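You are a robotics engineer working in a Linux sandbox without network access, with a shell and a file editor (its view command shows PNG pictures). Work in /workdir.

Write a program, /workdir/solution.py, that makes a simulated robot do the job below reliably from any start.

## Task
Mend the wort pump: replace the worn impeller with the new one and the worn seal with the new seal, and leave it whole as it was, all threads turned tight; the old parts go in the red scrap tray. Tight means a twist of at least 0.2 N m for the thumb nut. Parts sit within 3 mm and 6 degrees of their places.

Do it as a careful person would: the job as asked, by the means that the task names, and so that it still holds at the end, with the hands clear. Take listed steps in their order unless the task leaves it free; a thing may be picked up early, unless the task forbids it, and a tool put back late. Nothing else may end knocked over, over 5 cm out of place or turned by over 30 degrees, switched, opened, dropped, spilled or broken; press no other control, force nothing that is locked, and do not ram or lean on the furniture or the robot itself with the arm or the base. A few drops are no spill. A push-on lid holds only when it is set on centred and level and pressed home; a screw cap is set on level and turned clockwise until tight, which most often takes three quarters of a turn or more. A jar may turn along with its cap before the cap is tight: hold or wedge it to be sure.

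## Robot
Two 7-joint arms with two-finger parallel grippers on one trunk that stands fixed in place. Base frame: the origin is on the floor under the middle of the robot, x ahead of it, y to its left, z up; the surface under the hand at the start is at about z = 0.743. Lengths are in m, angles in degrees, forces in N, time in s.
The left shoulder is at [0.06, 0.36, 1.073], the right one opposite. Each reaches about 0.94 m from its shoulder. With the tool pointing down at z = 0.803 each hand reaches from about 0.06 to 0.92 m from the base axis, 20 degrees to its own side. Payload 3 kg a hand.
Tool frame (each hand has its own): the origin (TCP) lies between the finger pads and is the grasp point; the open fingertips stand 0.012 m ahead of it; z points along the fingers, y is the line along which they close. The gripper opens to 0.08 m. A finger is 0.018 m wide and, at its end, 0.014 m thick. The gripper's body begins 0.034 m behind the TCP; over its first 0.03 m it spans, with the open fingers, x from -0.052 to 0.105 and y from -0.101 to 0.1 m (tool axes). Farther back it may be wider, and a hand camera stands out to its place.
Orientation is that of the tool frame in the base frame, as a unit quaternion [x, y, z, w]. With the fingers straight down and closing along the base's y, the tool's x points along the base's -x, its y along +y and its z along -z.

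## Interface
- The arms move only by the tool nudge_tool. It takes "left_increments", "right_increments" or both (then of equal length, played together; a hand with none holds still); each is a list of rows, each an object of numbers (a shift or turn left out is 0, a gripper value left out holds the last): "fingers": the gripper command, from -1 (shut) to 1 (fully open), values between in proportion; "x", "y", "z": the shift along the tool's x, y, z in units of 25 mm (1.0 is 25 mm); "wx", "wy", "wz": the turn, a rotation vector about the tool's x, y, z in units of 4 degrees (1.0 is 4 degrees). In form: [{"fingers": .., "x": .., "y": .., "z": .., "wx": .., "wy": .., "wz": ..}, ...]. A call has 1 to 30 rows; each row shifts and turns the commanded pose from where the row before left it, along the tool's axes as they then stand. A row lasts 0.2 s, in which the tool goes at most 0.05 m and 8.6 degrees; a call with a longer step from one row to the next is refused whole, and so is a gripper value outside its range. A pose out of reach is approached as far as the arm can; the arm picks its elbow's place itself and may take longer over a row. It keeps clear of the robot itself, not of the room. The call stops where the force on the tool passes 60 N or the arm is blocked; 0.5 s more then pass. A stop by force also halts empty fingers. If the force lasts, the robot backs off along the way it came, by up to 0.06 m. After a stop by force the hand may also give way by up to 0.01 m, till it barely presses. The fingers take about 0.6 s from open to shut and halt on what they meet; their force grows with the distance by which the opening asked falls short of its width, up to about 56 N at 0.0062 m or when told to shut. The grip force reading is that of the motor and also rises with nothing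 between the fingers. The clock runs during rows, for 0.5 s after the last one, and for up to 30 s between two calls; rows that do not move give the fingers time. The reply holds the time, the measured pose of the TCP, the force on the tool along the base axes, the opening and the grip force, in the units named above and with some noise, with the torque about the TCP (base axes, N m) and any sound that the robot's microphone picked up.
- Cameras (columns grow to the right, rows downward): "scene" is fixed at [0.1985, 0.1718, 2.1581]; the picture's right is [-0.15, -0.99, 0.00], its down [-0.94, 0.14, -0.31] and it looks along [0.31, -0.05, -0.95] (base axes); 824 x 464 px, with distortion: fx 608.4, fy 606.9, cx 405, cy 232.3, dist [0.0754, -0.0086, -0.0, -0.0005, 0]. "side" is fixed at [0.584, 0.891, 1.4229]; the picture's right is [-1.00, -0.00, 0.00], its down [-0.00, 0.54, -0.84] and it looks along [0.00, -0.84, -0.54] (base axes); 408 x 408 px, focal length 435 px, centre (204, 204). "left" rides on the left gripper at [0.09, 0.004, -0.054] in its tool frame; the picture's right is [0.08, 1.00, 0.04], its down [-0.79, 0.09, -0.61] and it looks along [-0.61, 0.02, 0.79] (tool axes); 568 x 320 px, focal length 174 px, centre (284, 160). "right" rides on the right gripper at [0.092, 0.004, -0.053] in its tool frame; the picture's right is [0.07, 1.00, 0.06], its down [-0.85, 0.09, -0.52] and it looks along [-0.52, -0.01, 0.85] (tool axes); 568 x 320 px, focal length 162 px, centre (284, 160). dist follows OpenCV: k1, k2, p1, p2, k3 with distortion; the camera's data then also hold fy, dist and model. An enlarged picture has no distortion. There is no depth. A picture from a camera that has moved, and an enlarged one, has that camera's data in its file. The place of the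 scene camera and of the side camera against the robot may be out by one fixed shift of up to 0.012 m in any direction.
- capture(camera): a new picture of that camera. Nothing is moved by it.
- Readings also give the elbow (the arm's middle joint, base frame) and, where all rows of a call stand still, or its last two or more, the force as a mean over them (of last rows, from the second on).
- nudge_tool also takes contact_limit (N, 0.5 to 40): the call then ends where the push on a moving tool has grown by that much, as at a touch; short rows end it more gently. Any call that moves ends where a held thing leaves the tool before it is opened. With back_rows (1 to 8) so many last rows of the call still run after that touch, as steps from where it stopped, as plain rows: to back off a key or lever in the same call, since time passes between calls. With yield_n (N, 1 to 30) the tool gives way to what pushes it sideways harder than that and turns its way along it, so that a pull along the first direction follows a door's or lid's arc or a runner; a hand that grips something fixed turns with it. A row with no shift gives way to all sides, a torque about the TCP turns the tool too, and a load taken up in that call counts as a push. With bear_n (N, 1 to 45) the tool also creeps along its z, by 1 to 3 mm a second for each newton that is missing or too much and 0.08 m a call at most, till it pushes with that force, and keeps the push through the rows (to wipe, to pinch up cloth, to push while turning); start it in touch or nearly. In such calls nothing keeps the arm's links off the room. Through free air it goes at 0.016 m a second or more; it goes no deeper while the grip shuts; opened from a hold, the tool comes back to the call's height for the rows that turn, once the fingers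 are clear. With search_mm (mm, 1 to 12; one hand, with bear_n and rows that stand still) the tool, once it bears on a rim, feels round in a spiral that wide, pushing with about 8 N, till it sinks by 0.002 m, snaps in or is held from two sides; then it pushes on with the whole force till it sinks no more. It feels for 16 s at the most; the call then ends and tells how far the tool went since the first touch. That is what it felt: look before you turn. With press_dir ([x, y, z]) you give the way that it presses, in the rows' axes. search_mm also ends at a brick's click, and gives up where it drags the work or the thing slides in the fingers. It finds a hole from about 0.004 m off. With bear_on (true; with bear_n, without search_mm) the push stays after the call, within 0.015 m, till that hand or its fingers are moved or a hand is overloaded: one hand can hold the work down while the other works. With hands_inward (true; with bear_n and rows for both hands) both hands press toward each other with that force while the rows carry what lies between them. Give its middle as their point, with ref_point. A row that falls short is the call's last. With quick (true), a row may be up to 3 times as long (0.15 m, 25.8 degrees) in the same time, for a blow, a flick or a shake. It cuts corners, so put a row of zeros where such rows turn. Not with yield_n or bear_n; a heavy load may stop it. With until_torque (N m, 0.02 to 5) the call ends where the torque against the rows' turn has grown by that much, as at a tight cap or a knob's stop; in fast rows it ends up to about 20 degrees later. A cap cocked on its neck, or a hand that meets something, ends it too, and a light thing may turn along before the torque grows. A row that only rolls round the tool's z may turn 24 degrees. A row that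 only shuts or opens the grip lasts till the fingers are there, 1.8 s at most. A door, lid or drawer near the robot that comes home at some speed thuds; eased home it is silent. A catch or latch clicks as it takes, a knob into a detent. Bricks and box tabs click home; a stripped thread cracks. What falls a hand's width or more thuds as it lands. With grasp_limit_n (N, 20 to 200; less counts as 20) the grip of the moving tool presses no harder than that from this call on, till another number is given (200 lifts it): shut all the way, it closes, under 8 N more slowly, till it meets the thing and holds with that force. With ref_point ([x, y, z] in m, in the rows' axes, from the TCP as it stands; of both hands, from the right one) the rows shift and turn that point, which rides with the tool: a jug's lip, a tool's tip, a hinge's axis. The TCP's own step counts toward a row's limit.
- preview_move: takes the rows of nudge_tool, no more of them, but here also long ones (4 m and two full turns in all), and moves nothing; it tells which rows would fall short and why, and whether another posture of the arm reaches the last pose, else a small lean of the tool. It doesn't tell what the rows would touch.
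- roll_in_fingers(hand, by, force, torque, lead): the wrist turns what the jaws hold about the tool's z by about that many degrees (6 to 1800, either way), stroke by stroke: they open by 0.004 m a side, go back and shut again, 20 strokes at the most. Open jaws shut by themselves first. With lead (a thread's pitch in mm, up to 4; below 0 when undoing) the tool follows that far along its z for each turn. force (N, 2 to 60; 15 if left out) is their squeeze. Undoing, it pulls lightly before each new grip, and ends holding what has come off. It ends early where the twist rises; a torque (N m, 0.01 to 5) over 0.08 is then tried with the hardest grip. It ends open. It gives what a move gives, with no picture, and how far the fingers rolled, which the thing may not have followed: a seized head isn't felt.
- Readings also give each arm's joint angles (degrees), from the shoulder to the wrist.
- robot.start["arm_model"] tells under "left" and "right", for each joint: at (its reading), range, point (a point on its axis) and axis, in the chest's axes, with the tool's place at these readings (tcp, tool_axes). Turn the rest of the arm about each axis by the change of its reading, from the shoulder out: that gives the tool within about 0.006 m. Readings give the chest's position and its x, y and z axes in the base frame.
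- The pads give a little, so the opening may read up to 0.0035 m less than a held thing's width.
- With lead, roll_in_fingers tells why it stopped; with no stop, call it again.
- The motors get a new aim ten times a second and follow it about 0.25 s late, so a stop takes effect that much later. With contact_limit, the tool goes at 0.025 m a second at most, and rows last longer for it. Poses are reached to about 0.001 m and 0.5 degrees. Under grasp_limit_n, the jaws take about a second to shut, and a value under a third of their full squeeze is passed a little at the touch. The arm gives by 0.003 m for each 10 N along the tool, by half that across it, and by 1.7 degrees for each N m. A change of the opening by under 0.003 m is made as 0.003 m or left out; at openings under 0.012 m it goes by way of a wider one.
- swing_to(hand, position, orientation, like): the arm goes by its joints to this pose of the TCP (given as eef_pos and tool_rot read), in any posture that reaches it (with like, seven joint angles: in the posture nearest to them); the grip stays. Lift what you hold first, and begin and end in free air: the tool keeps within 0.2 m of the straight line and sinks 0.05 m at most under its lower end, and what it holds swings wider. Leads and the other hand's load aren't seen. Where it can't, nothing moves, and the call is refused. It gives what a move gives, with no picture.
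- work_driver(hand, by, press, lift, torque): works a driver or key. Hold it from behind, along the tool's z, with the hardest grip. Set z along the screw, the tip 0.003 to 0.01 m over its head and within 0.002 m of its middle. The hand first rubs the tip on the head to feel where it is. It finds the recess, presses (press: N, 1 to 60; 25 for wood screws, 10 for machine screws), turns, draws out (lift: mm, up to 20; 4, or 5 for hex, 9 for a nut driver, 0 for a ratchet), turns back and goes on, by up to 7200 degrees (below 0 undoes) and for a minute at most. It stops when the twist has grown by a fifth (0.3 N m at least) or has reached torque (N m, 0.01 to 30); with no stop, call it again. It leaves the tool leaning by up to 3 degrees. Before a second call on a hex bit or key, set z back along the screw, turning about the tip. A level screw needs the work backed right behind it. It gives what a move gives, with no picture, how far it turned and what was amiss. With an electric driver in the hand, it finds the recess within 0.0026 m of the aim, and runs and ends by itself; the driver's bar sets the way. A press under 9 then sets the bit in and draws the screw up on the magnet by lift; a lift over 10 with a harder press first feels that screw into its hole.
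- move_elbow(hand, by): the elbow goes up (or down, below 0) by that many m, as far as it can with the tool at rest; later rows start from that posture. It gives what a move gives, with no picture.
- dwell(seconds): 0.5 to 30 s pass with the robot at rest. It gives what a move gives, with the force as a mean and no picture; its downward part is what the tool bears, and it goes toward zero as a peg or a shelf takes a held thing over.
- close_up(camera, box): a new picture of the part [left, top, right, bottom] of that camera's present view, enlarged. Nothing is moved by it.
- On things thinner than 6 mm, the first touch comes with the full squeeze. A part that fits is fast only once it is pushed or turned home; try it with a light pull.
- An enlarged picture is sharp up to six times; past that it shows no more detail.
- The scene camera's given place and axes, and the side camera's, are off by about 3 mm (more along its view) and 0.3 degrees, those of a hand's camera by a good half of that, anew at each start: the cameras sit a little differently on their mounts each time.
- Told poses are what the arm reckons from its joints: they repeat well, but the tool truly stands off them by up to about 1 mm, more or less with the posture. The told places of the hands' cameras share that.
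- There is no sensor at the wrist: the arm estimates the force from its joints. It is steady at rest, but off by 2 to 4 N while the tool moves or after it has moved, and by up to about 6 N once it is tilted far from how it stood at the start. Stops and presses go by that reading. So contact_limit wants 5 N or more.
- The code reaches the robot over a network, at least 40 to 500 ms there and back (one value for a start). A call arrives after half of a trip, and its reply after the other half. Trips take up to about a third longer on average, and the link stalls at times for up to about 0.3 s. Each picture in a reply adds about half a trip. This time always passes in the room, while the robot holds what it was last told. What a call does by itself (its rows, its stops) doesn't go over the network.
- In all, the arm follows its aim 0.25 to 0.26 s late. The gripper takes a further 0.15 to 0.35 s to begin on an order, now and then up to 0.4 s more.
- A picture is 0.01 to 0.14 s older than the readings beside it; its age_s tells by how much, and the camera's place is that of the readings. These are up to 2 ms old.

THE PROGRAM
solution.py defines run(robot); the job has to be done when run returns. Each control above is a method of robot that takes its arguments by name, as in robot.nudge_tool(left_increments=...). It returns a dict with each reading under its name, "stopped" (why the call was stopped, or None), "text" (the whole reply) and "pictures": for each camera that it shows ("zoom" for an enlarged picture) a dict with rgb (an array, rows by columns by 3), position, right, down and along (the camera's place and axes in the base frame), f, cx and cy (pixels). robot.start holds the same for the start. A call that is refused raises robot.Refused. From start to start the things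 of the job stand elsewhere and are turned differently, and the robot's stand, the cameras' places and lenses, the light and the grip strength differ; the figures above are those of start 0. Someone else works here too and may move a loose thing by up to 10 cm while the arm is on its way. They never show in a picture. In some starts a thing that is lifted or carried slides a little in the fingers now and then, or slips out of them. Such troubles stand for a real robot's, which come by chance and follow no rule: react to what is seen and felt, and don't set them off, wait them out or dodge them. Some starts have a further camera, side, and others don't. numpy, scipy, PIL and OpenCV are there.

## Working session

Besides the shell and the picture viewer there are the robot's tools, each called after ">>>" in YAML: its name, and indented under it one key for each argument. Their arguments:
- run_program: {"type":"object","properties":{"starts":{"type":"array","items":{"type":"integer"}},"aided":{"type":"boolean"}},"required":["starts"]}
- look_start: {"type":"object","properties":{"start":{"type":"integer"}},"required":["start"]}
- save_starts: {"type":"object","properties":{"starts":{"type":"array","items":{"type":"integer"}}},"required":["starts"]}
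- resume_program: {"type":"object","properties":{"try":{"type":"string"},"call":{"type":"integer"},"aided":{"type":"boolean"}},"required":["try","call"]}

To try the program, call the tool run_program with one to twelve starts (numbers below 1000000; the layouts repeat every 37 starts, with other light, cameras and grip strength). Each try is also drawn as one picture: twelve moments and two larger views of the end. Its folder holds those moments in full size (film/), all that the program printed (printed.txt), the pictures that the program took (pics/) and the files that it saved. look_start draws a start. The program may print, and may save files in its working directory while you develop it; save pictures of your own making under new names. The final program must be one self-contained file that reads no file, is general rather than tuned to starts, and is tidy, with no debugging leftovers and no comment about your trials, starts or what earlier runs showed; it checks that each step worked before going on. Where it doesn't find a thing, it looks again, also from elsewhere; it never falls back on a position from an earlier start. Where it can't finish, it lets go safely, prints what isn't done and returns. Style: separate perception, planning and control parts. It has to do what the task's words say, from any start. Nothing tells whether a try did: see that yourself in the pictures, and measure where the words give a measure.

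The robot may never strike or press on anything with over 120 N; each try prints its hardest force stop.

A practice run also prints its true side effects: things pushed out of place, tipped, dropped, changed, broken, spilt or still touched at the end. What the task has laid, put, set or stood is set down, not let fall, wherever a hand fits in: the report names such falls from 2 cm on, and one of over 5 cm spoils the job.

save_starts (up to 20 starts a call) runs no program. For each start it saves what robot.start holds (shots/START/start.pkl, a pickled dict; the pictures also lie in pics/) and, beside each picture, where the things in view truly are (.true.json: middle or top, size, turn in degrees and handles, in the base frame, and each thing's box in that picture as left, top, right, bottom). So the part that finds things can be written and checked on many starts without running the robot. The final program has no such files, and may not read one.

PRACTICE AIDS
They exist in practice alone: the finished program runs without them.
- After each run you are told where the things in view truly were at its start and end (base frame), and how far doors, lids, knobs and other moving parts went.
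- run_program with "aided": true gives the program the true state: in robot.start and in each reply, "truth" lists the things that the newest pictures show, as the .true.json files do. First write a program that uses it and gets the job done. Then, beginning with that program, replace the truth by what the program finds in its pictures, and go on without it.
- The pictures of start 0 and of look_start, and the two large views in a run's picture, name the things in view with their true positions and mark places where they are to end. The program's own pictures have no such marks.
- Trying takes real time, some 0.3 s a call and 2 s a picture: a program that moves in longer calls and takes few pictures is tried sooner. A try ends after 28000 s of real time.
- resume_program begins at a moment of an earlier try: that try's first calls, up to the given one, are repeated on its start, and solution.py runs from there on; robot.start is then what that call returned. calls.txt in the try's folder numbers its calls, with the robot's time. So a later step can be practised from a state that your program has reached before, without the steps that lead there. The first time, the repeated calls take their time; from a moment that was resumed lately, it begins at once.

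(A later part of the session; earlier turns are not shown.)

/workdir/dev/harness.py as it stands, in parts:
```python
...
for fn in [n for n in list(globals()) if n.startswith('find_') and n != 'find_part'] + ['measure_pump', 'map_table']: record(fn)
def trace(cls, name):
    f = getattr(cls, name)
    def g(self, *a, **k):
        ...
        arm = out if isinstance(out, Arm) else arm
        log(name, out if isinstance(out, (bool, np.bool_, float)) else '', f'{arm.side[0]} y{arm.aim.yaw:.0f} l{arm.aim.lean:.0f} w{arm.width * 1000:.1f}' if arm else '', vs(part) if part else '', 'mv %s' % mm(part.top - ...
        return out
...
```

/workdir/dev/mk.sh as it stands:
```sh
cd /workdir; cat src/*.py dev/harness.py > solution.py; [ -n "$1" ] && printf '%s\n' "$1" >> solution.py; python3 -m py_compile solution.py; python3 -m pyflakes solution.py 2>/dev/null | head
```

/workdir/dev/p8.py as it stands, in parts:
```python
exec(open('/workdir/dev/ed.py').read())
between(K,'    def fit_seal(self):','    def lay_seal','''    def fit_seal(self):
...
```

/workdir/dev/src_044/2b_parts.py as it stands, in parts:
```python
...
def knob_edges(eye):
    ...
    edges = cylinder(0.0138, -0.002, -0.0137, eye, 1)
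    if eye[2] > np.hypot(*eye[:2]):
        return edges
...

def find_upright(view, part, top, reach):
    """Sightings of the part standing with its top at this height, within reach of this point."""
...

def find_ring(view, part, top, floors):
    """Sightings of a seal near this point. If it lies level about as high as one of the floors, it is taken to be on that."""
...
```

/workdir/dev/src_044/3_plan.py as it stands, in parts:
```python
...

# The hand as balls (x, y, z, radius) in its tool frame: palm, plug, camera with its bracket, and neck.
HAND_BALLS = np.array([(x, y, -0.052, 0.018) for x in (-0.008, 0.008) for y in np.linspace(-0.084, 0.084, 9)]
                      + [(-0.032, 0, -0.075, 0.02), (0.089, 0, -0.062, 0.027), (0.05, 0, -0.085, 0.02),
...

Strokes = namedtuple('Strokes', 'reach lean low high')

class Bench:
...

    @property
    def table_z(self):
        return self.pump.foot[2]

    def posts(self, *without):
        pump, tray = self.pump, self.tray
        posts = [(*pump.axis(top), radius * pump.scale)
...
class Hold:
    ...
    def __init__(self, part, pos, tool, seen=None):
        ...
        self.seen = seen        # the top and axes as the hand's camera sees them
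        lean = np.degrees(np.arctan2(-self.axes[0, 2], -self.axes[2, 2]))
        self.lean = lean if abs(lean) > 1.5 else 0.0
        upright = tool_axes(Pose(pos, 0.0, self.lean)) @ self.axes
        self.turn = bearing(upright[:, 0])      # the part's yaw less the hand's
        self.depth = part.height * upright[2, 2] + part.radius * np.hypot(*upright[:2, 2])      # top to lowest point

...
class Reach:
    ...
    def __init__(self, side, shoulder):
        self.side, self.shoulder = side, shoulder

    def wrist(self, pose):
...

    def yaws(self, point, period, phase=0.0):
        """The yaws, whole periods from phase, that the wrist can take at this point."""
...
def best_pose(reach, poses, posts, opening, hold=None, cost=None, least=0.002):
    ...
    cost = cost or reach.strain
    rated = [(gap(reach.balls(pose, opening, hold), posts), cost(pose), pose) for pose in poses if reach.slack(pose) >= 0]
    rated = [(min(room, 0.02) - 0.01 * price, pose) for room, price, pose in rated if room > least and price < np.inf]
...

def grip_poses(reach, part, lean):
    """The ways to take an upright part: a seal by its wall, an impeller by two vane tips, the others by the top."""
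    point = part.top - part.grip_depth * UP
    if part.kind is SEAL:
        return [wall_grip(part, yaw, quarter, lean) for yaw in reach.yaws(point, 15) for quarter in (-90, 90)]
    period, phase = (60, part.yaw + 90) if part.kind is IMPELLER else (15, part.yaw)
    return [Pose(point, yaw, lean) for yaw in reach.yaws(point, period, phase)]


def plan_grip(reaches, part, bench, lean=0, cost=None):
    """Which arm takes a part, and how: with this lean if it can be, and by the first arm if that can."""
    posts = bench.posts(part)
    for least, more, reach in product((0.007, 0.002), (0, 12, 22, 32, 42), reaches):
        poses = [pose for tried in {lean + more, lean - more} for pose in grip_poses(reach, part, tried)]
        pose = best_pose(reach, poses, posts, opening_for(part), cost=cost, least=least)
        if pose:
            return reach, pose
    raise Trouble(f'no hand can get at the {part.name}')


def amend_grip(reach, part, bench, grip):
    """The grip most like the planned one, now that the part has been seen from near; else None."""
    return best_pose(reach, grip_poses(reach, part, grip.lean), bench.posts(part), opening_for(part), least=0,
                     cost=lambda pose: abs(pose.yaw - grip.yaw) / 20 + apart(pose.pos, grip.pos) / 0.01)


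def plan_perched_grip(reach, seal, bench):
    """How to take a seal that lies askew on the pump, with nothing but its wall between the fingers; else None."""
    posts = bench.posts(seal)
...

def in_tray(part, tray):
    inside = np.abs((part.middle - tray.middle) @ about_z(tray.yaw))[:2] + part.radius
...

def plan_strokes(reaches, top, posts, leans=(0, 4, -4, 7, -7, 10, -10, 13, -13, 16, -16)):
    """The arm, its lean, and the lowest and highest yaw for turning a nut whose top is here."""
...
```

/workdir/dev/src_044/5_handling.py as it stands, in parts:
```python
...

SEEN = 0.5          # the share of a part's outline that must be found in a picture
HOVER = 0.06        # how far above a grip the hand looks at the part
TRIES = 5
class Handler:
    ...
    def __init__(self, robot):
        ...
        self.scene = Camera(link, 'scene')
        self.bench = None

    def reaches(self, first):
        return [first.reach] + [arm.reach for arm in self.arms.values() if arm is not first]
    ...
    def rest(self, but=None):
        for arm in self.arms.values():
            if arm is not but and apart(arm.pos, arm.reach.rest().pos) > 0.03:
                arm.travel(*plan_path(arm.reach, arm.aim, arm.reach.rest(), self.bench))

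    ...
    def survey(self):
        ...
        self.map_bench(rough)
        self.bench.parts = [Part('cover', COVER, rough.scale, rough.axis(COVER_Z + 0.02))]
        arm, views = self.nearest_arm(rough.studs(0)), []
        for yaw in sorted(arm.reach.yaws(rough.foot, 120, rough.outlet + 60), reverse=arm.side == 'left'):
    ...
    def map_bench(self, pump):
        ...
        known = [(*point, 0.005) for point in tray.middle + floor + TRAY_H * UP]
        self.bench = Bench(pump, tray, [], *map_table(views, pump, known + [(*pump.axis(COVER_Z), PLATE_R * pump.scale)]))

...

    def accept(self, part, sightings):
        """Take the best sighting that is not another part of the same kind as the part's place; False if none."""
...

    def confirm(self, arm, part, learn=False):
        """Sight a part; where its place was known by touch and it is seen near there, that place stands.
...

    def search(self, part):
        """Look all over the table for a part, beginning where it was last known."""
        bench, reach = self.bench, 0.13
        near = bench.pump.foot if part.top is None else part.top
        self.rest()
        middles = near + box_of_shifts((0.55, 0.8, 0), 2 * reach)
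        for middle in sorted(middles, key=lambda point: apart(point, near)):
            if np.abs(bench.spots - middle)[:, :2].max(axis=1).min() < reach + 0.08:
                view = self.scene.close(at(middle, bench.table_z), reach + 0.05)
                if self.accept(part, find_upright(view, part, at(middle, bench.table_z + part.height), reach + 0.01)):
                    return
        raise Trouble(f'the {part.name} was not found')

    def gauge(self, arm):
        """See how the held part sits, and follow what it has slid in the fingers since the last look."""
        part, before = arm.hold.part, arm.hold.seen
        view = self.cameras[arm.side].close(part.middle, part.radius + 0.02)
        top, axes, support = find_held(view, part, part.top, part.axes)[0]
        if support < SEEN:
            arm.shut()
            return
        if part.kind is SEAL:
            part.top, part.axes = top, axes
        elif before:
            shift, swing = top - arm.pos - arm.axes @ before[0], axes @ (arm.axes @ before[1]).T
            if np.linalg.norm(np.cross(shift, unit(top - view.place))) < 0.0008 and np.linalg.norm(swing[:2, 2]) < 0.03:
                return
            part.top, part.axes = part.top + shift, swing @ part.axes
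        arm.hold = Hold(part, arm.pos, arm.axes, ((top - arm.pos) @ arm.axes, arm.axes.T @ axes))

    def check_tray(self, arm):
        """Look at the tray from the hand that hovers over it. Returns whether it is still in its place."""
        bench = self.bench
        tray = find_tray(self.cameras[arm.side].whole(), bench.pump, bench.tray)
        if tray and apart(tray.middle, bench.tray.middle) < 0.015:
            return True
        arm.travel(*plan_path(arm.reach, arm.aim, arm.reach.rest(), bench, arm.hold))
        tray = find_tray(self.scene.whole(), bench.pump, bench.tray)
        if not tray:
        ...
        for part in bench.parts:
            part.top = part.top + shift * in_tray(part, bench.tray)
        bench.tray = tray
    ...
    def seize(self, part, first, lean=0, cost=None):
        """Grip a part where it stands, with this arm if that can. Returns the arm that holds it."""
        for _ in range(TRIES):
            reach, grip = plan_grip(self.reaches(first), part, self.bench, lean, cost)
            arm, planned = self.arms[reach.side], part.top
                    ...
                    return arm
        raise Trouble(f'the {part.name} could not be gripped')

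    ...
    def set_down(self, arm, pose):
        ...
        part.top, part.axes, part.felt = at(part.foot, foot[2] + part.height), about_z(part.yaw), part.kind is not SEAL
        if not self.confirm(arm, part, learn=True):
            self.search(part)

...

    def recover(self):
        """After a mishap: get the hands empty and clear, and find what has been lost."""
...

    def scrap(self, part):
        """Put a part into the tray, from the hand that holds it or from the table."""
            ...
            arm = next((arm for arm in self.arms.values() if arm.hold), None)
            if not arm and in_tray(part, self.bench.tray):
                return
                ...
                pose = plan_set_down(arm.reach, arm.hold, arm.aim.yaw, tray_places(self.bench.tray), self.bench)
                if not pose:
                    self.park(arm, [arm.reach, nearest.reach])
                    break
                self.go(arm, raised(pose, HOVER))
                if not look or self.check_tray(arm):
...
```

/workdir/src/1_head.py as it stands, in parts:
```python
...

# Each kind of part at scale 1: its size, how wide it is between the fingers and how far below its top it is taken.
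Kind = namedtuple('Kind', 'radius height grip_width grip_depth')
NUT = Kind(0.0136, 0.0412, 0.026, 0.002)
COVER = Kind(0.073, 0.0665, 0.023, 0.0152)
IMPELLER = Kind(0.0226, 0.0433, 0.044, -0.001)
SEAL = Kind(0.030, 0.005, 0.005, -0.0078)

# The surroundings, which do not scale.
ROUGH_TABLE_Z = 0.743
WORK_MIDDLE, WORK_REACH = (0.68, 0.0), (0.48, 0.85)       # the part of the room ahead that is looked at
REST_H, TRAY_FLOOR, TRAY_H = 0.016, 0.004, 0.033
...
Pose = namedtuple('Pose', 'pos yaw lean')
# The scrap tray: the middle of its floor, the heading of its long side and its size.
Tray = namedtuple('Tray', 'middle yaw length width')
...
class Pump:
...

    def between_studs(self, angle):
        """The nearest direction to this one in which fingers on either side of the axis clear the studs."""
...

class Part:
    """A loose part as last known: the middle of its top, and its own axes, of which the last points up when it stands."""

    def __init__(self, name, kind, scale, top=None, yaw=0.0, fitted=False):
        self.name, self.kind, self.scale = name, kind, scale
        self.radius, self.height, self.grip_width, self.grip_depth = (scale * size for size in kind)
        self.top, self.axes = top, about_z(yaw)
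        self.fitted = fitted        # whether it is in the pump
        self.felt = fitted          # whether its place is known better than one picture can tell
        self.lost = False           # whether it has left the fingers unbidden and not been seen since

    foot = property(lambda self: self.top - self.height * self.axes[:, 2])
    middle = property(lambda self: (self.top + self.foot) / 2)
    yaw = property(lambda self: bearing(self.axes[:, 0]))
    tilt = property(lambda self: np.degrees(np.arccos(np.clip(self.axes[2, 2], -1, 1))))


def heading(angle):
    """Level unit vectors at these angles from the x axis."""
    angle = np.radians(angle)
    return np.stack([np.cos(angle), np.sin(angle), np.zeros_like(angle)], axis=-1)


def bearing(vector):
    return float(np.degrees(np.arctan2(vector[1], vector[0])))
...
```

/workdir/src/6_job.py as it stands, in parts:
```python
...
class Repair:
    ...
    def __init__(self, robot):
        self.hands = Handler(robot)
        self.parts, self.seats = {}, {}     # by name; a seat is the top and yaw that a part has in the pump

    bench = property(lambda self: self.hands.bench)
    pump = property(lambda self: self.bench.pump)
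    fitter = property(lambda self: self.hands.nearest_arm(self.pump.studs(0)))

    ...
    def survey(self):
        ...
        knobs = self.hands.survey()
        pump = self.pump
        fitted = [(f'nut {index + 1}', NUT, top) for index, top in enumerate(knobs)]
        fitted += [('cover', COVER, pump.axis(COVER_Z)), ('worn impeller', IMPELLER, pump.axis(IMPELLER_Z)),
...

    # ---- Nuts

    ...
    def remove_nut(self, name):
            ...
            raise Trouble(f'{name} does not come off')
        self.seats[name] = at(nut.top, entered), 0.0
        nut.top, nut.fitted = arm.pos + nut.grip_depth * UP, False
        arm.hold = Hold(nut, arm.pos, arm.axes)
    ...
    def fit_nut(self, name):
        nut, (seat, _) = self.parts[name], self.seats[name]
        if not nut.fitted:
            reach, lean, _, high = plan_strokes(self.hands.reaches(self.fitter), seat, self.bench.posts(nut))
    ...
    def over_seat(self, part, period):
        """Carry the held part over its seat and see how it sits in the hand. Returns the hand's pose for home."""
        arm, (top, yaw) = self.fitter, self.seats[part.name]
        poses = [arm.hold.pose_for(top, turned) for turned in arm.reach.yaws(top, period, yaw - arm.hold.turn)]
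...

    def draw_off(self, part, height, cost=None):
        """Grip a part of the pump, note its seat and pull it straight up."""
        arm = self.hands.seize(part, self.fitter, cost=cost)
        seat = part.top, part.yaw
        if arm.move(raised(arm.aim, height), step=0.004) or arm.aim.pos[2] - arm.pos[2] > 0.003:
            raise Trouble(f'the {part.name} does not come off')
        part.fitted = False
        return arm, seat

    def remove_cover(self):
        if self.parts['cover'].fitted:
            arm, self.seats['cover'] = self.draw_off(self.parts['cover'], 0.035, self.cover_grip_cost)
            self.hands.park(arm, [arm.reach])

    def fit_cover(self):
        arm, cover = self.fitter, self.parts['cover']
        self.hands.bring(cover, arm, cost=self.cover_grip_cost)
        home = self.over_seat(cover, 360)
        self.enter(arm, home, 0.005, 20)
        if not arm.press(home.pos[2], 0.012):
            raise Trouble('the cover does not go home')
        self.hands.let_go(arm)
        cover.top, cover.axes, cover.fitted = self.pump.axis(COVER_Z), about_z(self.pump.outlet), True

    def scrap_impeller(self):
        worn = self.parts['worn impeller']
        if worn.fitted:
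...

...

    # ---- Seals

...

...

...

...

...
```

```bash
cd /workdir && cp -r src dev/src_050 && cat > dev/p9.py <<'EOF'
exec(open('/workdir/dev/ed.py').read())
# ---------------- model
between(H,'# Each kind of part at scale 1','# The surroundings','''# Each kind of part at scale 1: its size, how wide it is between the fingers and how far below its top it is taken.
Kind = namedtuple('Kind', 'radius height foot_radius grip_width grip_depth')
NUT = Kind(0.0136, 0.0412, 0.0075, 0.026, 0.002)
COVER = Kind(0.073, 0.0665, 0.030, 0.023, 0.0152)
IMPELLER = Kind(0.0226, 0.0433, 0.0161, 0.044, -0.001)
SEAL = Kind(0.030, 0.005, 0.030, 0.005, -0.0078)
# The tilts in which each kind comes to rest: upright, on its side and on its head.
TILTS = {NUT: (0, 77.5, 180), IMPELLER: (0, 77.5, 180), COVER: (0,), SEAL: (0,)}

''')
sub(H,'''    def between_studs(self''','''    def carries(self, part):
        return bool(apart(part.top, self.foot) < FLANGE_R * self.scale and part.top[2] > self.axis(FLANGE_Z)[2])

    def between_studs(self''')
between(H,'class Part:','def heading','''class Part:
    """A loose part as last known: the middle of its top, and its own axes, of which the last points up when it stands."""

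    def __init__(self, name, kind, scale, seat=None, fitted=False):
        self.name, self.kind, self.scale = name, kind, scale
        self.radius, self.height, self.foot_radius, self.grip_width, self.grip_depth = (scale * size for size in kind)
        self.seat = seat
        self.top, self.axes = (seat.top, about_z(seat.yaw)) if seat else (None, np.eye(3))
        self.fitted = fitted        # whether it is on the pump
        self.felt = fitted          # whether its place is known better than one picture can tell
        self.lost = False           # whether it has to be searched for

    foot = property(lambda self: self.top - self.height * self.axes[:, 2])
    middle = property(lambda self: (self.top + self.foot) / 2)
    yaw = property(lambda self: bearing(self.axes[:, 0]))
    tilt = property(lambda self: np.degrees(np.arccos(np.clip(self.axes[2, 2], -1, 1))))

    def rise(self, tilt):
        """How high the middle of its top is over its lowest point, at this tilt."""
        tilt = np.radians(tilt)
        return max(self.height * np.cos(tilt) + self.foot_radius * np.sin(tilt), self.radius * np.sin(tilt))


''')
sub(H,'''# The scrap tray: the middle''','''# Where a part belongs on the pump: the middle of its top and its yaw.
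Seat = namedtuple('Seat', 'top yaw')
# The scrap tray: the middle''')
# ---------------- perception
sub(P,"    if eye[2] > np.hypot(*eye[:2]):","    if abs(eye[2]) > np.hypot(*eye[:2]):")
between(P,'def find_upright','def find_ring','''def find_resting(view, part, tilt, place, reach):
    """Sightings of the part at rest with this tilt on the level surface through this place, within reach of it."""
    tile = min(reach, max(0.03, view.depth(place) / 20))
    middles = place + part.rise(tilt) * UP + box_of_shifts((reach - tile / 2, reach - tile / 2, 0), 2 * tile)
    middles = [middle for middle in middles if view.shows(middle + box_of_shifts((tile, tile, 0), tile)).any()]
    slants = [about(way, tilt) for way in heading(np.arange(0, 360, 10 if tilt % 180 else 360))]
    stances = [(middle + at(axes[:, 2], 0) * part.height / 2, axes) for middle, axes in product(middles, slants)]
    return find_part(view, part, stances, box_of_shifts((tile, tile, 0), 0.0015), (0.003, 0.003, 0, 0, 0, 3))


''')
# ---------------- planning
sub(L,'''    def posts(self, *without):''','''    def floor_z(self, point):
        """The height of the pump's base plate, the tray's floor or the table, whichever is at this point."""
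        if apart(point, self.pump.foot) < PLATE_R * self.pump.scale:
            return self.pump.axis(PLATE_Z)[2]
        return self.tray.middle[2] if self.in_tray(point) else self.table_z

    def in_tray(self, point, margin=0.0):
        inside = np.abs((point - self.tray.middle) @ about_z(self.tray.yaw))[:2] + margin
        return bool(np.all(inside < [self.tray.length / 2, self.tray.width / 2]))

    def posts(self, *without):''')
between(L,'def in_tray(part, tray):','def plan_strokes','''def plan_search(part, bench, reach=0.13):
    """Patches (middle, reach) of the level surfaces on which a part may be, from where it was last known outward."""
    middles = at(part.top, bench.table_z) + box_of_shifts((0.55, 0.8, 0), 2 * reach)
    patches = [(middle, reach + 0.01) for middle in middles if np.abs(bench.spots - middle).max(axis=1).min() < reach + 0.11]
    if part.lost and apart(part.top, bench.pump.foot) < reach:
        patches += [(part.seat.top - part.height * UP, 0.01), (bench.pump.axis(FLANGE_Z), FLANGE_R)]
    return sorted(patches, key=lambda patch: np.linalg.norm(patch[0] - part.foot))


def plan_lookout(reach, place, bench):
    """A pose high over the place, with the hand's camera on the side away from the pump."""
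    posts = bench.posts()
    point = at(place, posts[apart(posts, place) < 0.25, 2].max(initial=bench.table_z + 0.15) + 0.08)
    yaw = min(reach.yaws(point, 15)[2:-2], key=lambda yaw: abs(wrap(yaw - bearing(bench.pump.foot - place))))
    return reach.nearest(Pose(point, yaw, 0.0))


''')
sub(L,'''        self.lean = lean if abs(lean) > 1.5 else 0.0
''','''        self.lean = np.clip(lean, *LEAN_RANGE) if abs(lean) > 1.5 else 0.0
''')
sub(L,"        lean = np.degrees(np.arctan2(-self.axes[0, 2], -self.axes[2, 2]))\n","        lean = wrap(np.degrees(np.arctan2(-self.axes[0, 2], -self.axes[2, 2])) + 60) - 60\n")
sub(L,"part.height * upright[2, 2] + part.radius * np.hypot(*upright[:2, 2])      # top to lowest point","part.rise(np.degrees(np.arccos(np.clip(upright[2, 2], -1, 1))))")
sub(L,"\n# The hand as balls","LEAN_RANGE = (-62, 32)      # with the fingers near the table; above 0 the hand's camera goes down\n\n# The hand as balls")
sub(L,'''        self.side, self.shoulder = side, shoulder
''','''        self.side, self.shoulder, self.table_z = side, shoulder, ROUGH_TABLE_Z
''')
sub(L,'''    def yaws(self, point''','''    def allows(self, pose):
        """Whether the pose is in reach, with the hand's body clear of the table."""
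        lowest = pose.pos[2] + (HAND_BALLS[:, :3] @ tool_axes(pose)[2] - HAND_BALLS[:, 3]).min()
        return self.slack(pose) >= 0 and lowest > self.table_z + 0.006

    def yaws(self, point''')
sub(L,"for pose in poses if reach.slack(pose) >= 0]","for pose in poses if reach.allows(pose)]")
between(L,'def grip_poses','def amend_grip','''def grip_poses(reach, part, lean):
    """The ways to take a part: a seal by its wall, an impeller by two vane tips, the others by the top.

    One that has fallen over is taken across its head, so leaning that the opposite lean will stand it up.
    """
    point = part.top - part.grip_depth * UP
    if part.kind is SEAL:
        return [wall_grip(part, yaw, quarter, lean) for yaw in reach.yaws(point, 15) for quarter in (-90, 90)]
    if part.tilt < 30:
        period, phase = (60, part.yaw + 90) if part.kind is IMPELLER else (15, part.yaw)
        return [Pose(point, yaw, lean) for yaw in reach.yaws(point, period, phase)]
    head, way = part.top - 0.008 * part.axes[:, 2], bearing(part.axes[:, 2])
    ways = [(30, 0, 0)] if part.tilt > 150 else [(360, way, -52), (360, way + 180, 20)]
    poses = [Pose(head, yaw, lean + more) for period, phase, more in ways for yaw in reach.yaws(head, period, phase)]
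    return [shifted(pose, -0.0055 * tool_axes(pose)[:, 2]) for pose in poses]


def plan_grip(reaches, part, bench, lean=0, cost=None):
    """Which arm takes a part, and how: with this lean if it can be, and by the first arm if that can; else None."""
    posts = bench.posts(part)
    for least, more, reach in product((0.007, 0.002), (0, 12, -12, 22, -22, 32, -32, 42, -42), reaches):
        pose = best_pose(reach, grip_poses(reach, part, lean + more), posts, opening_for(part), cost=cost, least=least)
        if pose:
            return Grip(reach, lean + more, pose)
    return None


''')
between(L,'def amend_grip','def plan_perched_grip','''def amend_grip(grip, part, bench):
    """The pose most like the planned one, now that the part has been seen from near; else None."""
    return best_pose(grip.reach, grip_poses(grip.reach, part, grip.lean), bench.posts(part), opening_for(part), least=0,
                     cost=lambda pose: abs(pose.yaw - grip.pose.yaw) / 20 + apart(pose.pos, grip.pose.pos) / 0.01)


''')
sub(L,"Strokes = namedtuple(","Grip = namedtuple('Grip', 'reach lean pose')\nStrokes = namedtuple(")
# ---------------- handling
sub(J,'''        self.bench = None
''','''        self.bench = None
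        self.mirages = []       # the tops of sightings that did not bear a nearer look
''')
sub(J,'''        self.bench = Bench(pump, tray, []''','''        for arm in self.arms.values():
            arm.reach.table_z = pump.foot[2]
        self.bench = Bench(pump, tray, []''')
between(J,'    def accept(self','    def confirm(self','''    def unclaimed(self, part, sightings):
        """The sightings that are not of another part of the same kind."""
        others = [other for other in self.bench.parts if other is not part and other.kind is part.kind and not other.lost]
        return [sighting for sighting in sightings if sighting.support > SEEN
                and all(np.linalg.norm(sighting.top - other.top) > part.radius for other in others)]

    def sight(self, arm, part):
        """Look at a part from the hand that hovers over it. Returns whether it is there."""
        view = self.cameras[arm.side].close(part.middle, part.radius + 0.03)
        if part.kind is SEAL:
            sightings = find_ring(view, part, part.top, self.bench.table_z + np.array([0, TRAY_FLOOR, REST_H]))
        else:
            tilt = min(TILTS[part.kind], key=lambda tilt: abs(tilt - part.tilt))
            sightings = find_resting(view, part, tilt, at(part.middle, part.top[2] - part.rise(tilt)), 0.025)
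        for part.top, part.axes, _ in self.unclaimed(part, sightings)[:1]:
            part.felt = False
            return True
        return False

''')
between(J,'    def search(self','    def gauge(self','''    def search(self, part):
        """Look all over the table for a part: with the scene camera, and then from the hands."""
        for from_hands in (False, True):
            sightings = []
            for place, reach in plan_search(part, self.bench):
                sightings += self.scan(self.camera_over(place, from_hands), part, place, reach)
                if any(sighting.support > SURE for sighting in sightings):
                    break
            if sightings:
                part.top, part.axes, _ = max(sightings, key=lambda sighting: sighting.support)
                part.fitted = part.kind is not NUT and self.bench.pump.carries(part)
                part.felt = part.lost = False
                return
        raise Trouble(f'the {part.name} was not found')

    def camera_over(self, place, from_hands):
        """Get a free view of the place, for the scene camera or for that of the nearer hand. Returns the camera."""
        if not from_hands:
            self.rest()
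            return self.scene
        arm = self.nearest_arm(place)
        self.go(arm, plan_lookout(arm.reach, place, self.bench), 0.08)
        return self.cameras[arm.side]

    def scan(self, camera, part, place, reach):
        """Sightings of a part on one patch. A seal is put half way between its floor and the height of its rest."""
        view, sightings = camera.close(place, reach + max(part.radius, part.height)), []
        for tilt in TILTS[part.kind]:
            for top, axes, support in find_resting(view, part, tilt, place, reach):
                rise = max(self.bench.floor_z(top) - place[2], REST_H / 2 * (part.kind is SEAL))
                top = view.at_height(top, top[2] + rise)
                doubt = 0.2 * sum(np.linalg.norm(top - mirage) < 0.01 for mirage in self.mirages)
                sightings += self.unclaimed(part, [Sighting(top, axes, support - doubt)])
            if any(sighting.support > SURE for sighting in sightings):
                break
        return sightings

''')
sub(J,"SEEN = 0.5          # the share of a part's outline that must be found in a picture\n","SEEN, SURE = 0.5, 0.75      # the share of a part's outline that must be found in a picture, and that ends a search\n")
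sub(J,"HOVER = 0.06        #","HOVER = 0.06                #")
sub(J,"shift * in_tray(part, bench.tray)","shift * bench.in_tray(part.middle, part.radius)")
sub(J,"in_tray(part, self.bench.tray)","self.bench.in_tray(part.middle, part.radius)")
between(J,'''            reach, grip = plan_grip(self.reaches(first)''','''        raise Trouble(f'the {part.name} could not be gripped')''','''            grip, planned = plan_grip(self.reaches(first), part, self.bench, lean, cost), part.top
            if grip:
                arm = self.arms[grip.reach.side]
                self.go(arm, raised(grip.pose, HOVER), opening_for(part))
            if not grip or not self.confirm(arm, part):
                self.mirages.append(planned)
                part.lost = True
                self.search(part)
            elif apart(planned, part.top) < 0.012:
                pose = amend_grip(grip, part, self.bench)
                if pose and self.grasp(arm, part, pose):
                    return arm
''')
between(J,'    def recover(self):','    def scrap(self','''    def free_hands(self):
        """After a mishap: get the hands empty and clear of the work."""
        for arm in self.arms.values():
            if apart(arm.pos, arm.reach.rest().pos) > 0.03 or arm.hold:
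                arm.take_aim()
                if arm.hold and not arm.hold.part.fitted:
                    arm.move(arm.reach.nearest(raised(arm.aim, HOVER)), step=0.004)
                    self.park(arm, [arm.reach])
                else:
                    self.let_go(arm, min(arm.width + 0.008, 0.08))

    def find_lost(self):
        for part in self.bench.parts if self.bench else []:
            if part.lost:
                self.search(part)

''')
sub(J,'''        if not self.confirm(arm, part, learn=True):
            self.search(part)''','''        if not self.confirm(arm, part, learn=not arm.aim.lean):
            part.lost = True
            self.search(part)''')
# ---------------- job
sub(K,"        self.parts, self.seats = {}, {}     # by name; a seat is the top and yaw that a part has in the pump\n","        self.parts = {}\n")
between(K,"        fitted = [(f'nut {index + 1}'","    # ---- Nuts","""        impeller_seat, seal_seat = Seat(pump.axis(IMPELLER_Z), pump.outlet + 23), Seat(pump.axis(SEAT_Z + SEAL.height), 0.0)
        parts = [(f'nut {index + 1}', NUT, Seat(top, 0.0)) for index, top in enumerate(knobs)]
        parts += [('cover', COVER, Seat(pump.axis(COVER_Z), pump.outlet)),
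                  ('worn impeller', IMPELLER, impeller_seat), ('worn seal', SEAL, seal_seat)]
        bench.parts = [Part(name, kind, pump.scale, seat, fitted=True) for name, kind, seat in parts]
        for part in (Part('new impeller', IMPELLER, pump.scale, impeller_seat), Part('new seal', SEAL, pump.scale, seal_seat)):
            self.hands.search(part)
            bench.adopt(part)
        self.parts = {part.name: part for part in bench.parts}

""")
sub(K,"        pump = self.pump\n        impeller_seat","        bench, pump = self.bench, self.pump\n        impeller_seat")
sub(L,'''    def floor_z(self''','''    def adopt(self, part):
        """Count a part that was mapped as clutter among the parts. A seal's rest stays, as a place to keep off."""
        self.parts.append(part)
        self.clutter = self.clutter[apart(self.clutter, part.top) > part.radius + 0.042]
        if part.kind is SEAL:
            self.clutter = np.vstack([self.clutter, (*at(part.top, self.table_z), 0.055)])

    def floor_z(self''')
sub(K,"        self.seats[name] = at(nut.top, entered), 0.0\n","        nut.seat = Seat(at(nut.top, entered), 0.0)\n")
sub(K,"        nut, (seat, _) = self.parts[name], self.seats[name]\n","        nut = self.parts[name]\n        seat = nut.seat.top\n")
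sub(K,"self.fitter, self.seats[part.name]","self.fitter, part.seat")
between(K,'    def draw_off(self','    # ---- Seals','''    def draw_off(self, part, height, cost=None):
        """Grip a part of the pump and pull it straight up. If it was in its seat, the grip tells best where that is."""
        arm = self.hands.seize(part, self.fitter, cost=cost)
        if apart(part.top, part.seat.top) < 0.003:
            part.seat = Seat(part.top, part.yaw)
        if arm.move(raised(arm.aim, height), step=0.004) or arm.aim.pos[2] - arm.pos[2] > 0.003:
            raise Trouble(f'the {part.name} does not come off')
        part.fitted = False
        return arm

    def look_at(self, part):
        """See how a part lies on the pump, from another side if need be. Returns whether it is there."""
        arm = self.fitter
        above = part.seat.top + (HOVER + FINGERTIP) * UP
        for yaw in sorted(arm.reach.yaws(above, 90, arm.aim.yaw), key=lambda yaw: abs(yaw - arm.aim.yaw)):
            self.hands.go(arm, Pose(above, yaw, 0.0), 0.08)
            if self.hands.sight(arm, part):
                return True
        return False

    def expect(self, part):
        if not self.look_at(part):
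            part.lost = True
            raise Trouble(f'the {part.name} was not seen on the pump')

    def remove_cover(self):
        if self.parts['cover'].fitted:
            arm = self.draw_off(self.parts['cover'], 0.035, self.cover_grip_cost)
            self.hands.park(arm, [arm.reach])

    def fit_cover(self):
        arm, cover = self.fitter, self.parts['cover']
        self.hands.bring(cover, arm, cost=self.cover_grip_cost)
        self.insert(cover, self.over_seat(cover, 360), 0.005, 20, 0.012)
        self.expect(cover)
        if abs(wrap(cover.yaw - cover.seat.yaw)) > 10 or not self.press_top(cover, LIGHT):
            raise Trouble('the cover does not sit as it did')

    def scrap_impeller(self):
        worn = self.parts['worn impeller']
        if worn.fitted:
            self.draw_off(worn, 0.08)
            self.parts['new impeller'].seat = worn.seat
        self.hands.scrap(worn)

    def fit_impeller(self):
        impeller = self.parts['new impeller']
        if impeller.fitted:
            arm = self.draw_off(impeller, 0.08)
            self.hands.park(arm, [arm.reach])
        self.hands.bring(impeller, self.fitter)
        self.insert(impeller, self.over_seat(impeller, 60), impeller.height - 0.002, 30, FIRM)
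        if not self.press_top(impeller, FIRM):
            raise Trouble('the new impeller is not home')

    def insert(self, part, home, depth, force, lag):
        """Enter the held part, push it home and let go."""
        arm = self.fitter
        self.enter(arm, home, depth, force)
        if not arm.press(home.pos[2], lag):
            raise Trouble(f'the {part.name} does not go home')
        self.hands.let_go(arm)
        part.top, part.axes, part.fitted = part.seat.top, about_z(part.yaw), True

    def press_top(self, part, lag):
        return self.press_home(Pose(part.seat.top + FINGERTIP * UP, self.fitter.aim.yaw, 0.0), 0.012, lag)

''')
between(K,'    def look_at_seal(self','    def grip_rim(self','')
sub(K,'''            self.look_at_seal(seal)
        raise''','''            self.expect(seal)
        raise''')
sub(K,'''        if worn.fitted:
            self.pick_seal_off(worn)''','''        if worn.fitted:
            if not worn.felt:
                self.expect(worn)
            self.pick_seal_off(worn)''')
sub(K,'''            self.look_at_seal(seal)
            sunk''','''            self.expect(seal)
            sunk''')
sub(K,'''            elif self.press_seal(seal, low, FIRM if pressed and sunk - dip > 0.001 else LIGHT):
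                seal.top, seal.axes = self.pump.axis(SEAT_Z + SEAL.height), np.eye(3)
                return
            else:
                self.centre_seal(seal, low)
                pressed = True
''','''            elif not self.press_seal(seal, low, FIRM if pressed and sunk - dip > 0.001 else LIGHT):
                self.centre_seal(seal, low)
                pressed = True
            elif not self.look_at(seal) or seal.tilt < 4:
                seal.top, seal.axes = seal.seat.top, np.eye(3)
                return
''')
sub(K,'''        self.hands.go(arm, raised(pose, 0.025))
        self.hands.gauge(arm)''','''        if not pose:
            raise Trouble('the new seal sits badly in the hand')
        self.hands.go(arm, raised(pose, 0.025))
        self.hands.gauge(arm)''')
between(K,'def run(robot):',None,'''def run(robot):
    repair = Repair(robot)
    steps, mishaps = repair.steps(), 0
    while steps and mishaps < TRIES:
        _, step, *arguments = steps[0]
        try:
            if mishaps:
                repair.hands.free_hands()
                repair.hands.find_lost()
            step(*arguments)
            steps, mishaps = steps[1:], 0
        except Trouble as trouble:
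            print(f'Setback: {trouble}.')
            mishaps += 1
    if not steps:
        print('The pump is mended.')
        return
    try:
        repair.hands.free_hands()
        repair.hands.rest()
    except Trouble as trouble:
        print(f'Setback: {trouble}.')
    print('Not done: ' + ', '.join(step[0] for step in steps) + '.')
''')
EOF
python3 dev/p9.py && sh dev/mk.sh && cat dev/off.py && grep -n "find_upright" dev/*.py | cut -c1-80
```

```text
import glob,pickle,sys,os,time,json
import numpy as np, cv2
np.set_printoptions(suppress=True,precision=4,linewidth=200)
exec(''.join(open(f).read() for f in sorted(glob.glob('/workdir/src/*.py'))))
def load(f):
    d=pickle.load(open(f,'rb')); v=View.__new__(View); v.__dict__.update(d['view']); v.rgb=cv2.imdecode(v.rgb,1).astype(np.float32); d['view']=v; d['file']=f
    return v,d
def files(tag,runs='*'): return sorted(glob.glob(f'/workdir/runs/{runs}/v[0-9][0-9][0-9]_{tag}.pkl'))
def true_top(t): return np.array([*t['centre'][:2], t['foot_top_z'][1]])
def true_pump(T):
    nuts=np.array([t['centre'] for t in T['thumb nut']]); cv=T['pump cover'][0]
    table=T['new impeller'][0]['foot_top_z'][0]; k=(cv['foot_top_z'][1]-table)/COVER_Z
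    if len(nuts)==3: foot=at((nuts-STUD_CIRCLE*k*heading(cv['yaw']+STUD_ANGLES).mean(0)).mean(0),table)
    else: foot=at(cv['centre']-0.006*k*heading(cv['yaw']),table)
    return Pump(foot,k,cv['yaw'])
def run_pump(f): return true_pump(pickle.load(open(sorted(glob.glob(os.path.dirname(f)+'/v*_scene.pkl'))[0],'rb'))['truth'])
def name(f): return f.split('/')[-2].replace('_start','s')+'/'+f.split('/')[-1][1:4]
def sheet(ims,cols,w,labels=None,out='/workdir/view/a.png'):
    o=[]
    for i,im in enumerate(ims):
        im=np.clip(im,0,255).astype(np.uint8)
        if im.ndim==2: im=np.dstack([im]*3)
        im=cv2.resize(im[:,:,::-1],(w,int(im.shape[0]*w/im.shape[1])),interpolation=cv2.INTER_AREA if w<im.shape[1] else cv2.INTER_CUBIC)
        if labels: cv2.putText(im,str(labels[i]),(3,12),0,0.4,(0,255,255),1)
        o.append(im)
    rows=[]
    for i in range(0,len(o),cols):
        r=o[i:i+cols]; h=max(x.shape[0] for x in r)
        rows.append(np.hstack([np.pad(x,((0,h-x.shape[0]),(0,0),(0,0))) for x in r]+[np.zeros((h,w,3),np.uint8)]*(cols-len(r))))
    cv2.imwrite(out,np.vstack(rows))
def ortho(v,c,half,step):
    g=np.arange(-half,half+step/2,step); P=c+np.stack(np.meshgrid(g,g,[0.],indexing='ij'),-1)[:,:,0]
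    u=v.pixels(P).astype(np.float32); return cv2.remap(v.rgb,u[...,0],u[...,1],cv2.INTER_LINEAR)
def dots(im,v,P,col=(0,255,0)):
    for u in v.pixels(np.reshape(P,(-1,3))): 
        if 0<=u[0]<im.shape[1]-.5 and 0<=u[1]<im.shape[0]-.5: cv2.circle(im,(int(round(u[0])),int(round(u[1]))),1,col,-1)
    return im
def crop(v,P,size=400,gamma=0.7):
    u=v.pixels(P); m=(u.min(0)+u.max(0))/2; h=min(np.ptp(u,axis=0).max()*0.62,300); s=size/(2*h)
    im=cv2.warpAffine(255*(v.rgb/255)**gamma,np.array([[s,0,size/2-s*m[0]],[0,s,size/2-s*m[1]]]),(size,size),flags=cv2.INTER_CUBIC)
    for q,ok in zip((u-m)*s+size/2,v.shows(P)): cv2.circle(im,(int(round(q[0])),int(round(q[1]))),1,(0,255,0) if ok else (255,0,0),-1)
    return im
import functools
@functools.lru_cache(None)
def picmap(run):
    cs=[int(l.split()[0]) for l in open(run+'/calls.txt') if 'capture' in l or 'close_up' in l]
    fs=sorted([f for f in glob.glob(run+'/pics/*.png') if '/000_' not in f.split('pics')[1]],key=lambda f:int(os.path.basename(f).split('_')[0]))
    return dict(zip(cs[::-1],fs[::-1]))
def unplain(x,run):
    if isinstance(x,tuple) and len(x)==2 and isinstance(x[0],str) and x[0].startswith('@'):
        c=globals()[x[0][1:]]
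        if c is View:
            v=View.__new__(View); v.__dict__.update(x[1]); n=v.call
            fs=[f'{run}/pics/000_{v.cam}.png'] if n==0 else [picmap(run)[n]]
            v.file=fs[0]; v.rgb=cv2.imread(fs[0])[:,:,::-1].astype(np.float32); return v
        if issubclass(c,tuple):
            o=c(*[unplain(v,run) for v in x[1]])
            return min((NUT,COVER,IMPELLER,SEAL),key=lambda k:abs(k.radius-o.radius)) if c is Kind else o
        o=c.__new__(c); o.__dict__.update(unplain(x[1],run)); return o
    if isinstance(x,dict): return {k:unplain(v,run) for k,v in x.items()}
    if isinstance(x,(list,tuple)): return type(x)(unplain(v,run) for v in x)
    return x
def recs(pat,fn=None,test=None):
    for run in sorted(glob.glob(f'/workdir/runs/{pat}')):
        if not os.path.exists(run+'/rec.pkl'): continue
        with open(run+'/rec.pkl','rb') as h:
            while True:
                try: r=pickle.load(h)
                except EOFError: break
                r['run']=run; r['name']=next((a[1]['name'] for a in r['args'] if isinstance(a,tuple) and isinstance(a[0],str) and a[0]=='@Part'),None); r['id']=run.split('/')[-1].replace('_start','s')+'/%d'%r['call']
                if (fn is None or r['fn'] in fn) and (test is None or test(r)):
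                    r['args']=unplain(r['args'],run); r['out']=unplain(r['out'],run); yield r
def tname(part): return 'thumb nut' if part.kind == NUT else 'pump cover' if part.kind == COVER else part.name
def tmid(t):
    c=np.array(t.get('centre',t.get('top')))
    return c-0.0063*heading(t['yaw']) if t['name']=='pump cover' and t['tilt']<10 else c
def serr(r,part,s):
    m=s.top-part.height/2*s.axes[:,2]; ts=r['truth'].get(tname(part))
    if not ts: return np.zeros(3)*np.nan,None
    t=min(ts,key=lambda t:np.linalg.norm(tmid(t)-m)); return ((m-tmid(t))*1000).round(1),t
def show(v,part,s,size=300):
    return crop(v,carried(outline_of(part)((v.place-s.top)@s.axes),s.top,s.axes)[:,0],size)
def state(run,call=None):
    fs=sorted(glob.glob(f'/workdir/runs/{run}/state_*.pkl'),key=lambda f:int(f.split('_')[-1][:-4])); f=fs[-1] if call is None else f'/workdir/runs/{run}/state_{call}.pkl'
    class Un(pickle.Unpickler):
        def persistent_load(self,i): return None if i=='link' else globals()[i[2:]] if i[0]=='g' else np.zeros(eval(i[2:]),np.float32)
    o=Repair.__new__(Repair); o.__dict__.update(Un(open(f,'rb')).load()); return o
dev/f1.py:6:for r in recs('040*',['find_upright'],test):
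dev/f2.py:6:for r in recs('040*',['find_upright'],test):
dev/f2.py:7:    v,part=r['args'][:2]; s=find_upright(*r['args'])[0]; e,t=serr(r,
dev/p9.py:46:between(P,'def find_upright','def find_ring','''def find_resting(vi
dev/t10.py:3:for r in recs('034*',['find_held','find_upright'],lambda r:r['name'
dev/t8.py:15:        s=find_upright(q,part,at(tt,pump.foot[2]+h+part.height),0.1
dev/t8.py:16:        f=g(nm.replace(' ','_'))[0]; q,dd=load(f); cal(f,q); s=find
```

```bash
cd /workdir && cat > dev/p10.py <<'EOF'
exec(open('/workdir/dev/ed.py').read())
sub(J,"rough.scale, rough.axis(COVER_Z + 0.02))]","rough.scale, Seat(rough.axis(COVER_Z + 0.02), 0.0))]")
sub(J,'''        for part.top, part.axes, _ in self.unclaimed(part, sightings)[:1]:
            part.felt = False
            return True
        return False
''','''        sightings = self.unclaimed(part, sightings)
        if sightings:
            self.accept(part, sightings[0])
        return bool(sightings)

    def look_on_pump(self, part):
        """See how a part lies on the pump, from another side if need be. Returns whether it is there."""
        arm, above = self.fitter, part.seat.top + (HOVER + FINGERTIP) * UP
        for yaw in sorted(arm.reach.yaws(above, 90, arm.aim.yaw), key=lambda yaw: abs(yaw - arm.aim.yaw)):
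            self.go(arm, Pose(above, yaw, 0.0), 0.08)
            if self.sight(arm, part):
                return True
        return False
''')
sub(J,'''    def sight(self''','''    def accept(self, part, sighting):
        part.top, part.axes, part.felt, part.lost = sighting.top, sighting.axes, False, False
        part.fitted = part.kind is not NUT and self.bench.pump.carries(part)

    def sight(self''')
between(J,'    def search(self','    def camera_over','''    def search(self, part):
        """Look for a part: in its seat if it was lost near there, then all over with the scene camera, then from the hands."""
        patches = plan_search(part, self.bench)
        if part.lost and apart(part.top, part.seat.top) < 0.06 and not self.doubt(part.seat.top):
            part.top, part.axes = part.seat.top, about_z(part.seat.yaw)
            if self.look_on_pump(part):
                return
        for from_hands in (False, True):
            sightings = []
            for place, reach in patches:
                sightings += self.scan(self.camera_over(place, from_hands), part, place, reach)
                if any(sighting.support > SURE for sighting in sightings):
                    break
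            if sightings:
                self.accept(part, max(sightings, key=lambda sighting: sighting.support))
                return
        raise Trouble(f'the {part.name} was not found')

    def doubt(self, top):
        return 0.2 * sum(np.linalg.norm(top - mirage) < 0.01 for mirage in self.mirages)

''')
sub(J,'''                doubt = 0.2 * sum(np.linalg.norm(top - mirage) < 0.01 for mirage in self.mirages)
                sightings += self.unclaimed(part, [Sighting(top, axes, support - doubt)])''','''                sightings += self.unclaimed(part, [Sighting(top, axes, support - self.doubt(top))])''')
between(J,'''        for _ in range(TRIES):
            grip, planned''','''        raise Trouble(f'the {part.name} could not be gripped')''','''        misses = 0
        for _ in range(2 * TRIES):
            grip, planned = plan_grip(self.reaches(first), part, self.bench, lean, cost), part.top
            if grip:
                arm = self.arms[grip.reach.side]
                self.go(arm, raised(grip.pose, HOVER), opening_for(part))
            if not grip or misses == 2 or not (self.confirm(arm, part) or part.fitted):
                self.mirages.append(planned)
                part.lost, misses = True, 0
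                self.search(part)
            elif apart(planned, part.top) < 0.012:
                pose = amend_grip(grip, part, self.bench)
                if pose and self.grasp(arm, part, pose):
                    return arm
                misses += 1
''')
sub(J,'''    def reaches(self, first):''','''    @property
    def fitter(self):
        """The arm that works on the pump."""
        return self.nearest_arm(self.bench.pump.studs(0))

    def reaches(self, first):''')
sub(J,"        arm, views = self.nearest_arm(rough.studs(0)), []","        arm, views = self.fitter, []")
sub(K,"self.hands.nearest_arm(self.pump.studs(0)))","self.hands.fitter)")
between(K,'    def look_at(self','    def expect(self','')
sub(K,"if not self.look_at(part):","if not self.hands.look_on_pump(part):")
sub(K,"elif not self.look_at(seal)","elif not self.hands.look_on_pump(seal)")
sub('dev/harness.py',"""SUP[0] if name in""","""'z %.1f' % (1000 * (STALL[0] - a[0].pos[2])) if name == 'press_home' else '', SUP[0] if name in""")
sub('dev/harness.py',"def trace(cls","""STALL = [0]; _press = Arm.press
def press(self, *a):
    out = _press(self, *a); STALL[0] = self.pos[2]; return out
Arm.press = press
def trace(cls""")
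EOF
python3 dev/p10.py && sh dev/mk.sh && python3 -c "import pyflakes; print('pf')"
```

```text
Traceback (most recent call last):
  File "<string>", line 1, in <module>
    import pyflakes; print('pf')
    ^^^^^^^^^^^^^^^
ModuleNotFoundError: No module named 'pyflakes'
```

>>> run_program:
  starts: [1,7,23,25]
  aided: true

```text
start 1: the program ran to its end; ended at 1029 s after 589 calls; force stops 0; side effects: pump nut is still touched; picture: runs/051_start1/film.png
truly, at the start (base frame, m): new impeller middle [0.561, 0.274, 0.758], turned -103.0 degrees; new seal middle [0.65, 0.441, 0.758], turned 137.0 degrees; pump cover middle [0.638, 0.159, 0.898], turned -92.0 degrees; thumb nut middle [0.681, 0.143, 0.894], turned -92.0 degrees; thumb nut middle [0.64, 0.212, 0.894], turned -92.0 degrees; thumb nut middle [0.594, 0.146, 0.894], turned -92.0 degrees; scrap tray top [0.618, -0.066, 0.742], turned -91.0 degrees; seal rest middle [0.649, 0.444, 0.747], turned -133.0 degrees
truly, at the end (base frame, m): new impeller middle [0.639, 0.164, 0.864], turned -103.0 degrees; new seal middle [0.639, 0.164, 0.865], turned 110.0 degrees; pump cover middle [0.638, 0.158, 0.898], turned -92.0 degrees; thumb nut middle [0.398, 0.181, 1.059], turned -109.0 degrees; thumb nut middle [0.64, 0.212, 0.896], turned 180.0 degrees; thumb nut middle [0.5, 0.366, 0.757], turned 30.0 degrees; worn impeller middle [0.572, -0.064, 0.762], turned -78.0 degrees; worn seal middle [0.666, -0.076, 0.745], turned 50.0 degrees; scrap tray top [0.617, -0.066, 0.742], turned -91.0 degrees
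Setback: the worn seal does not come off.
Setback: no room to put the nut 2 down.
Setback: no room to put the nut 2 down.
Setback: no room to put the nut 2 down.
Setback: no room to put the nut 2 down.
Setback: no room to put the nut 2 down.
Setback: no room to put the nut 2 down.
Not done: put nut 2 on, put nut 3 on, tighten the nuts, draw the hands back.

start 7: the program ran to its end; ended at 5706 s after 1141 calls; force stops 0; side effects: pump impeller on the floor; picture: runs/051_start7/film.png
truly, at the start (base frame, m): new impeller middle [0.692, 0.468, 0.769], turned -141.0 degrees; new seal middle [0.807, 0.518, 0.765], turned -174.0 degrees; pump cover middle [0.672, 0.318, 0.924], turned -75.0 degrees; thumb nut middle [0.723, 0.314, 0.92], turned -75.0 degrees; thumb nut middle [0.657, 0.375, 0.921], turned 12.0 degrees; thumb nut middle [0.63, 0.29, 0.92], turned -75.0 degrees; worn impeller middle [0.671, 0.324, 0.886], turned -75.0 degrees; worn seal middle [0.671, 0.324, 0.887], turned -75.0 degrees; scrap tray top [0.661, 0.004, 0.75], turned -27.0 degrees
truly, at the end (base frame, m): new seal middle [0.807, 0.518, 0.765], turned -174.0 degrees; pump cover middle [0.423, 0.529, 0.781], turned -66.0 degrees; thumb nut middle [0.59, 0.514, 0.768], turned 47.0 degrees; thumb nut middle [0.47, 0.363, 0.768], turned -153.0 degrees; thumb nut middle [0.484, 0.229, 0.768], turned 28.0 degrees; worn impeller middle [0.644, -0.034, 0.773], turned -120.0 degrees; worn seal middle [0.673, 0.046, 0.753], turned 126.0 degrees; scrap tray top [0.661, 0.004, 0.75], turned -27.0 degrees
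Setback: the new impeller slipped out of the fingers.
Setback: the left hand was stopped on its way: out of reach.
Setback: the left hand was stopped on its way: out of reach.
Setback: the new impeller was not found.
Setback: the new impeller was not found.
Not done: fit the new impeller, fit the new seal, put the cover on, put nut 1 on, put nut 2 on, put nut 3 on, tighten the nuts, draw the hands back.

start 23: the program ran to its end; ended at 1604 s after 884 calls; force stops 0; side effects: none; picture: runs/051_start23/film.png
truly, at the start (base frame, m): new impeller middle [0.706, 0.177, 0.77], turned 100.0 degrees; new seal middle [0.694, 0.303, 0.767], turned -31.0 degrees; pump cover middle [0.72, 0.054, 0.908], turned -92.0 degrees; thumb nut middle [0.762, 0.038, 0.904], turned -92.0 degrees; thumb nut middle [0.722, 0.107, 0.905], turned -60.0 degrees; thumb nut middle [0.677, 0.041, 0.905], turned 74.0 degrees; scrap tray top [0.699, -0.213, 0.753], turned -82.0 degrees; red scrap tray middle [0.699, -0.213, 0.764], turned -82.0 degrees; seal rest middle [0.694, 0.304, 0.757], turned -115.0 degrees
truly, at the end (base frame, m): new impeller middle [0.721, 0.059, 0.874], turned 146.0 degrees; new seal middle [0.72, 0.059, 0.875], turned -56.0 degrees; pump cover middle [0.72, 0.054, 0.908], turned -92.0 degrees; thumb nut middle [0.762, 0.038, 0.904], turned 133.0 degrees; thumb nut middle [0.722, 0.107, 0.904], turned 65.0 degrees; thumb nut middle [0.677, 0.041, 0.904], turned 68.0 degrees; worn impeller middle [0.654, -0.218, 0.773], turned -121.0 degrees; worn seal middle [0.735, -0.197, 0.756], turned 143.0 degrees; scrap tray top [0.699, -0.213, 0.753], turned -82.0 degrees
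The pump is mended.

start 25: the program ran to its end; ended at 2895 s after 1594 calls; force stops 0; side effects: pump nut was turned back after it was tightened; picture: runs/051_start25/film.png
truly, at the start (base frame, m): new impeller middle [0.87, 0.382, 0.773], turned 23.0 degrees; new seal middle [0.805, 0.486, 0.769], turned -13.0 degrees; pump cover middle [0.714, 0.26, 0.933], turned -82.0 degrees; thumb nut middle [0.766, 0.251, 0.931], turned -98.0 degrees; thumb nut middle [0.706, 0.321, 0.931], turned -145.0 degrees; thumb nut middle [0.667, 0.237, 0.929], turned -140.0 degrees; scrap tray top [0.703, -0.149, 0.754], turned -68.0 degrees
truly, at the end (base frame, m): new impeller middle [0.713, 0.267, 0.894], turned 30.0 degrees; new seal middle [0.713, 0.267, 0.895], turned -28.0 degrees; pump cover middle [0.715, 0.261, 0.933], turned -82.0 degrees; thumb nut middle [0.766, 0.251, 0.929], turned 96.0 degrees; thumb nut middle [0.706, 0.321, 0.929], turned 12.0 degrees; thumb nut middle [0.667, 0.237, 0.929], turned -144.0 degrees; worn impeller middle [0.66, -0.157, 0.777], turned -67.0 degrees; worn seal middle [0.742, -0.123, 0.756], turned -46.0 degrees; scrap tray top [0.703, -0.149, 0.754], turned -68.0 degrees
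Setback: the nut 3 slipped out of the fingers.
Setback: the nut 3 slipped out of the fingers.
Setback: nut 2 does not get tight.
Setback: nut 1 does not get tight.
Setback: nut 2 does not get tight.
Setback: nut 1 does not get tight.
The pump is mended.
```

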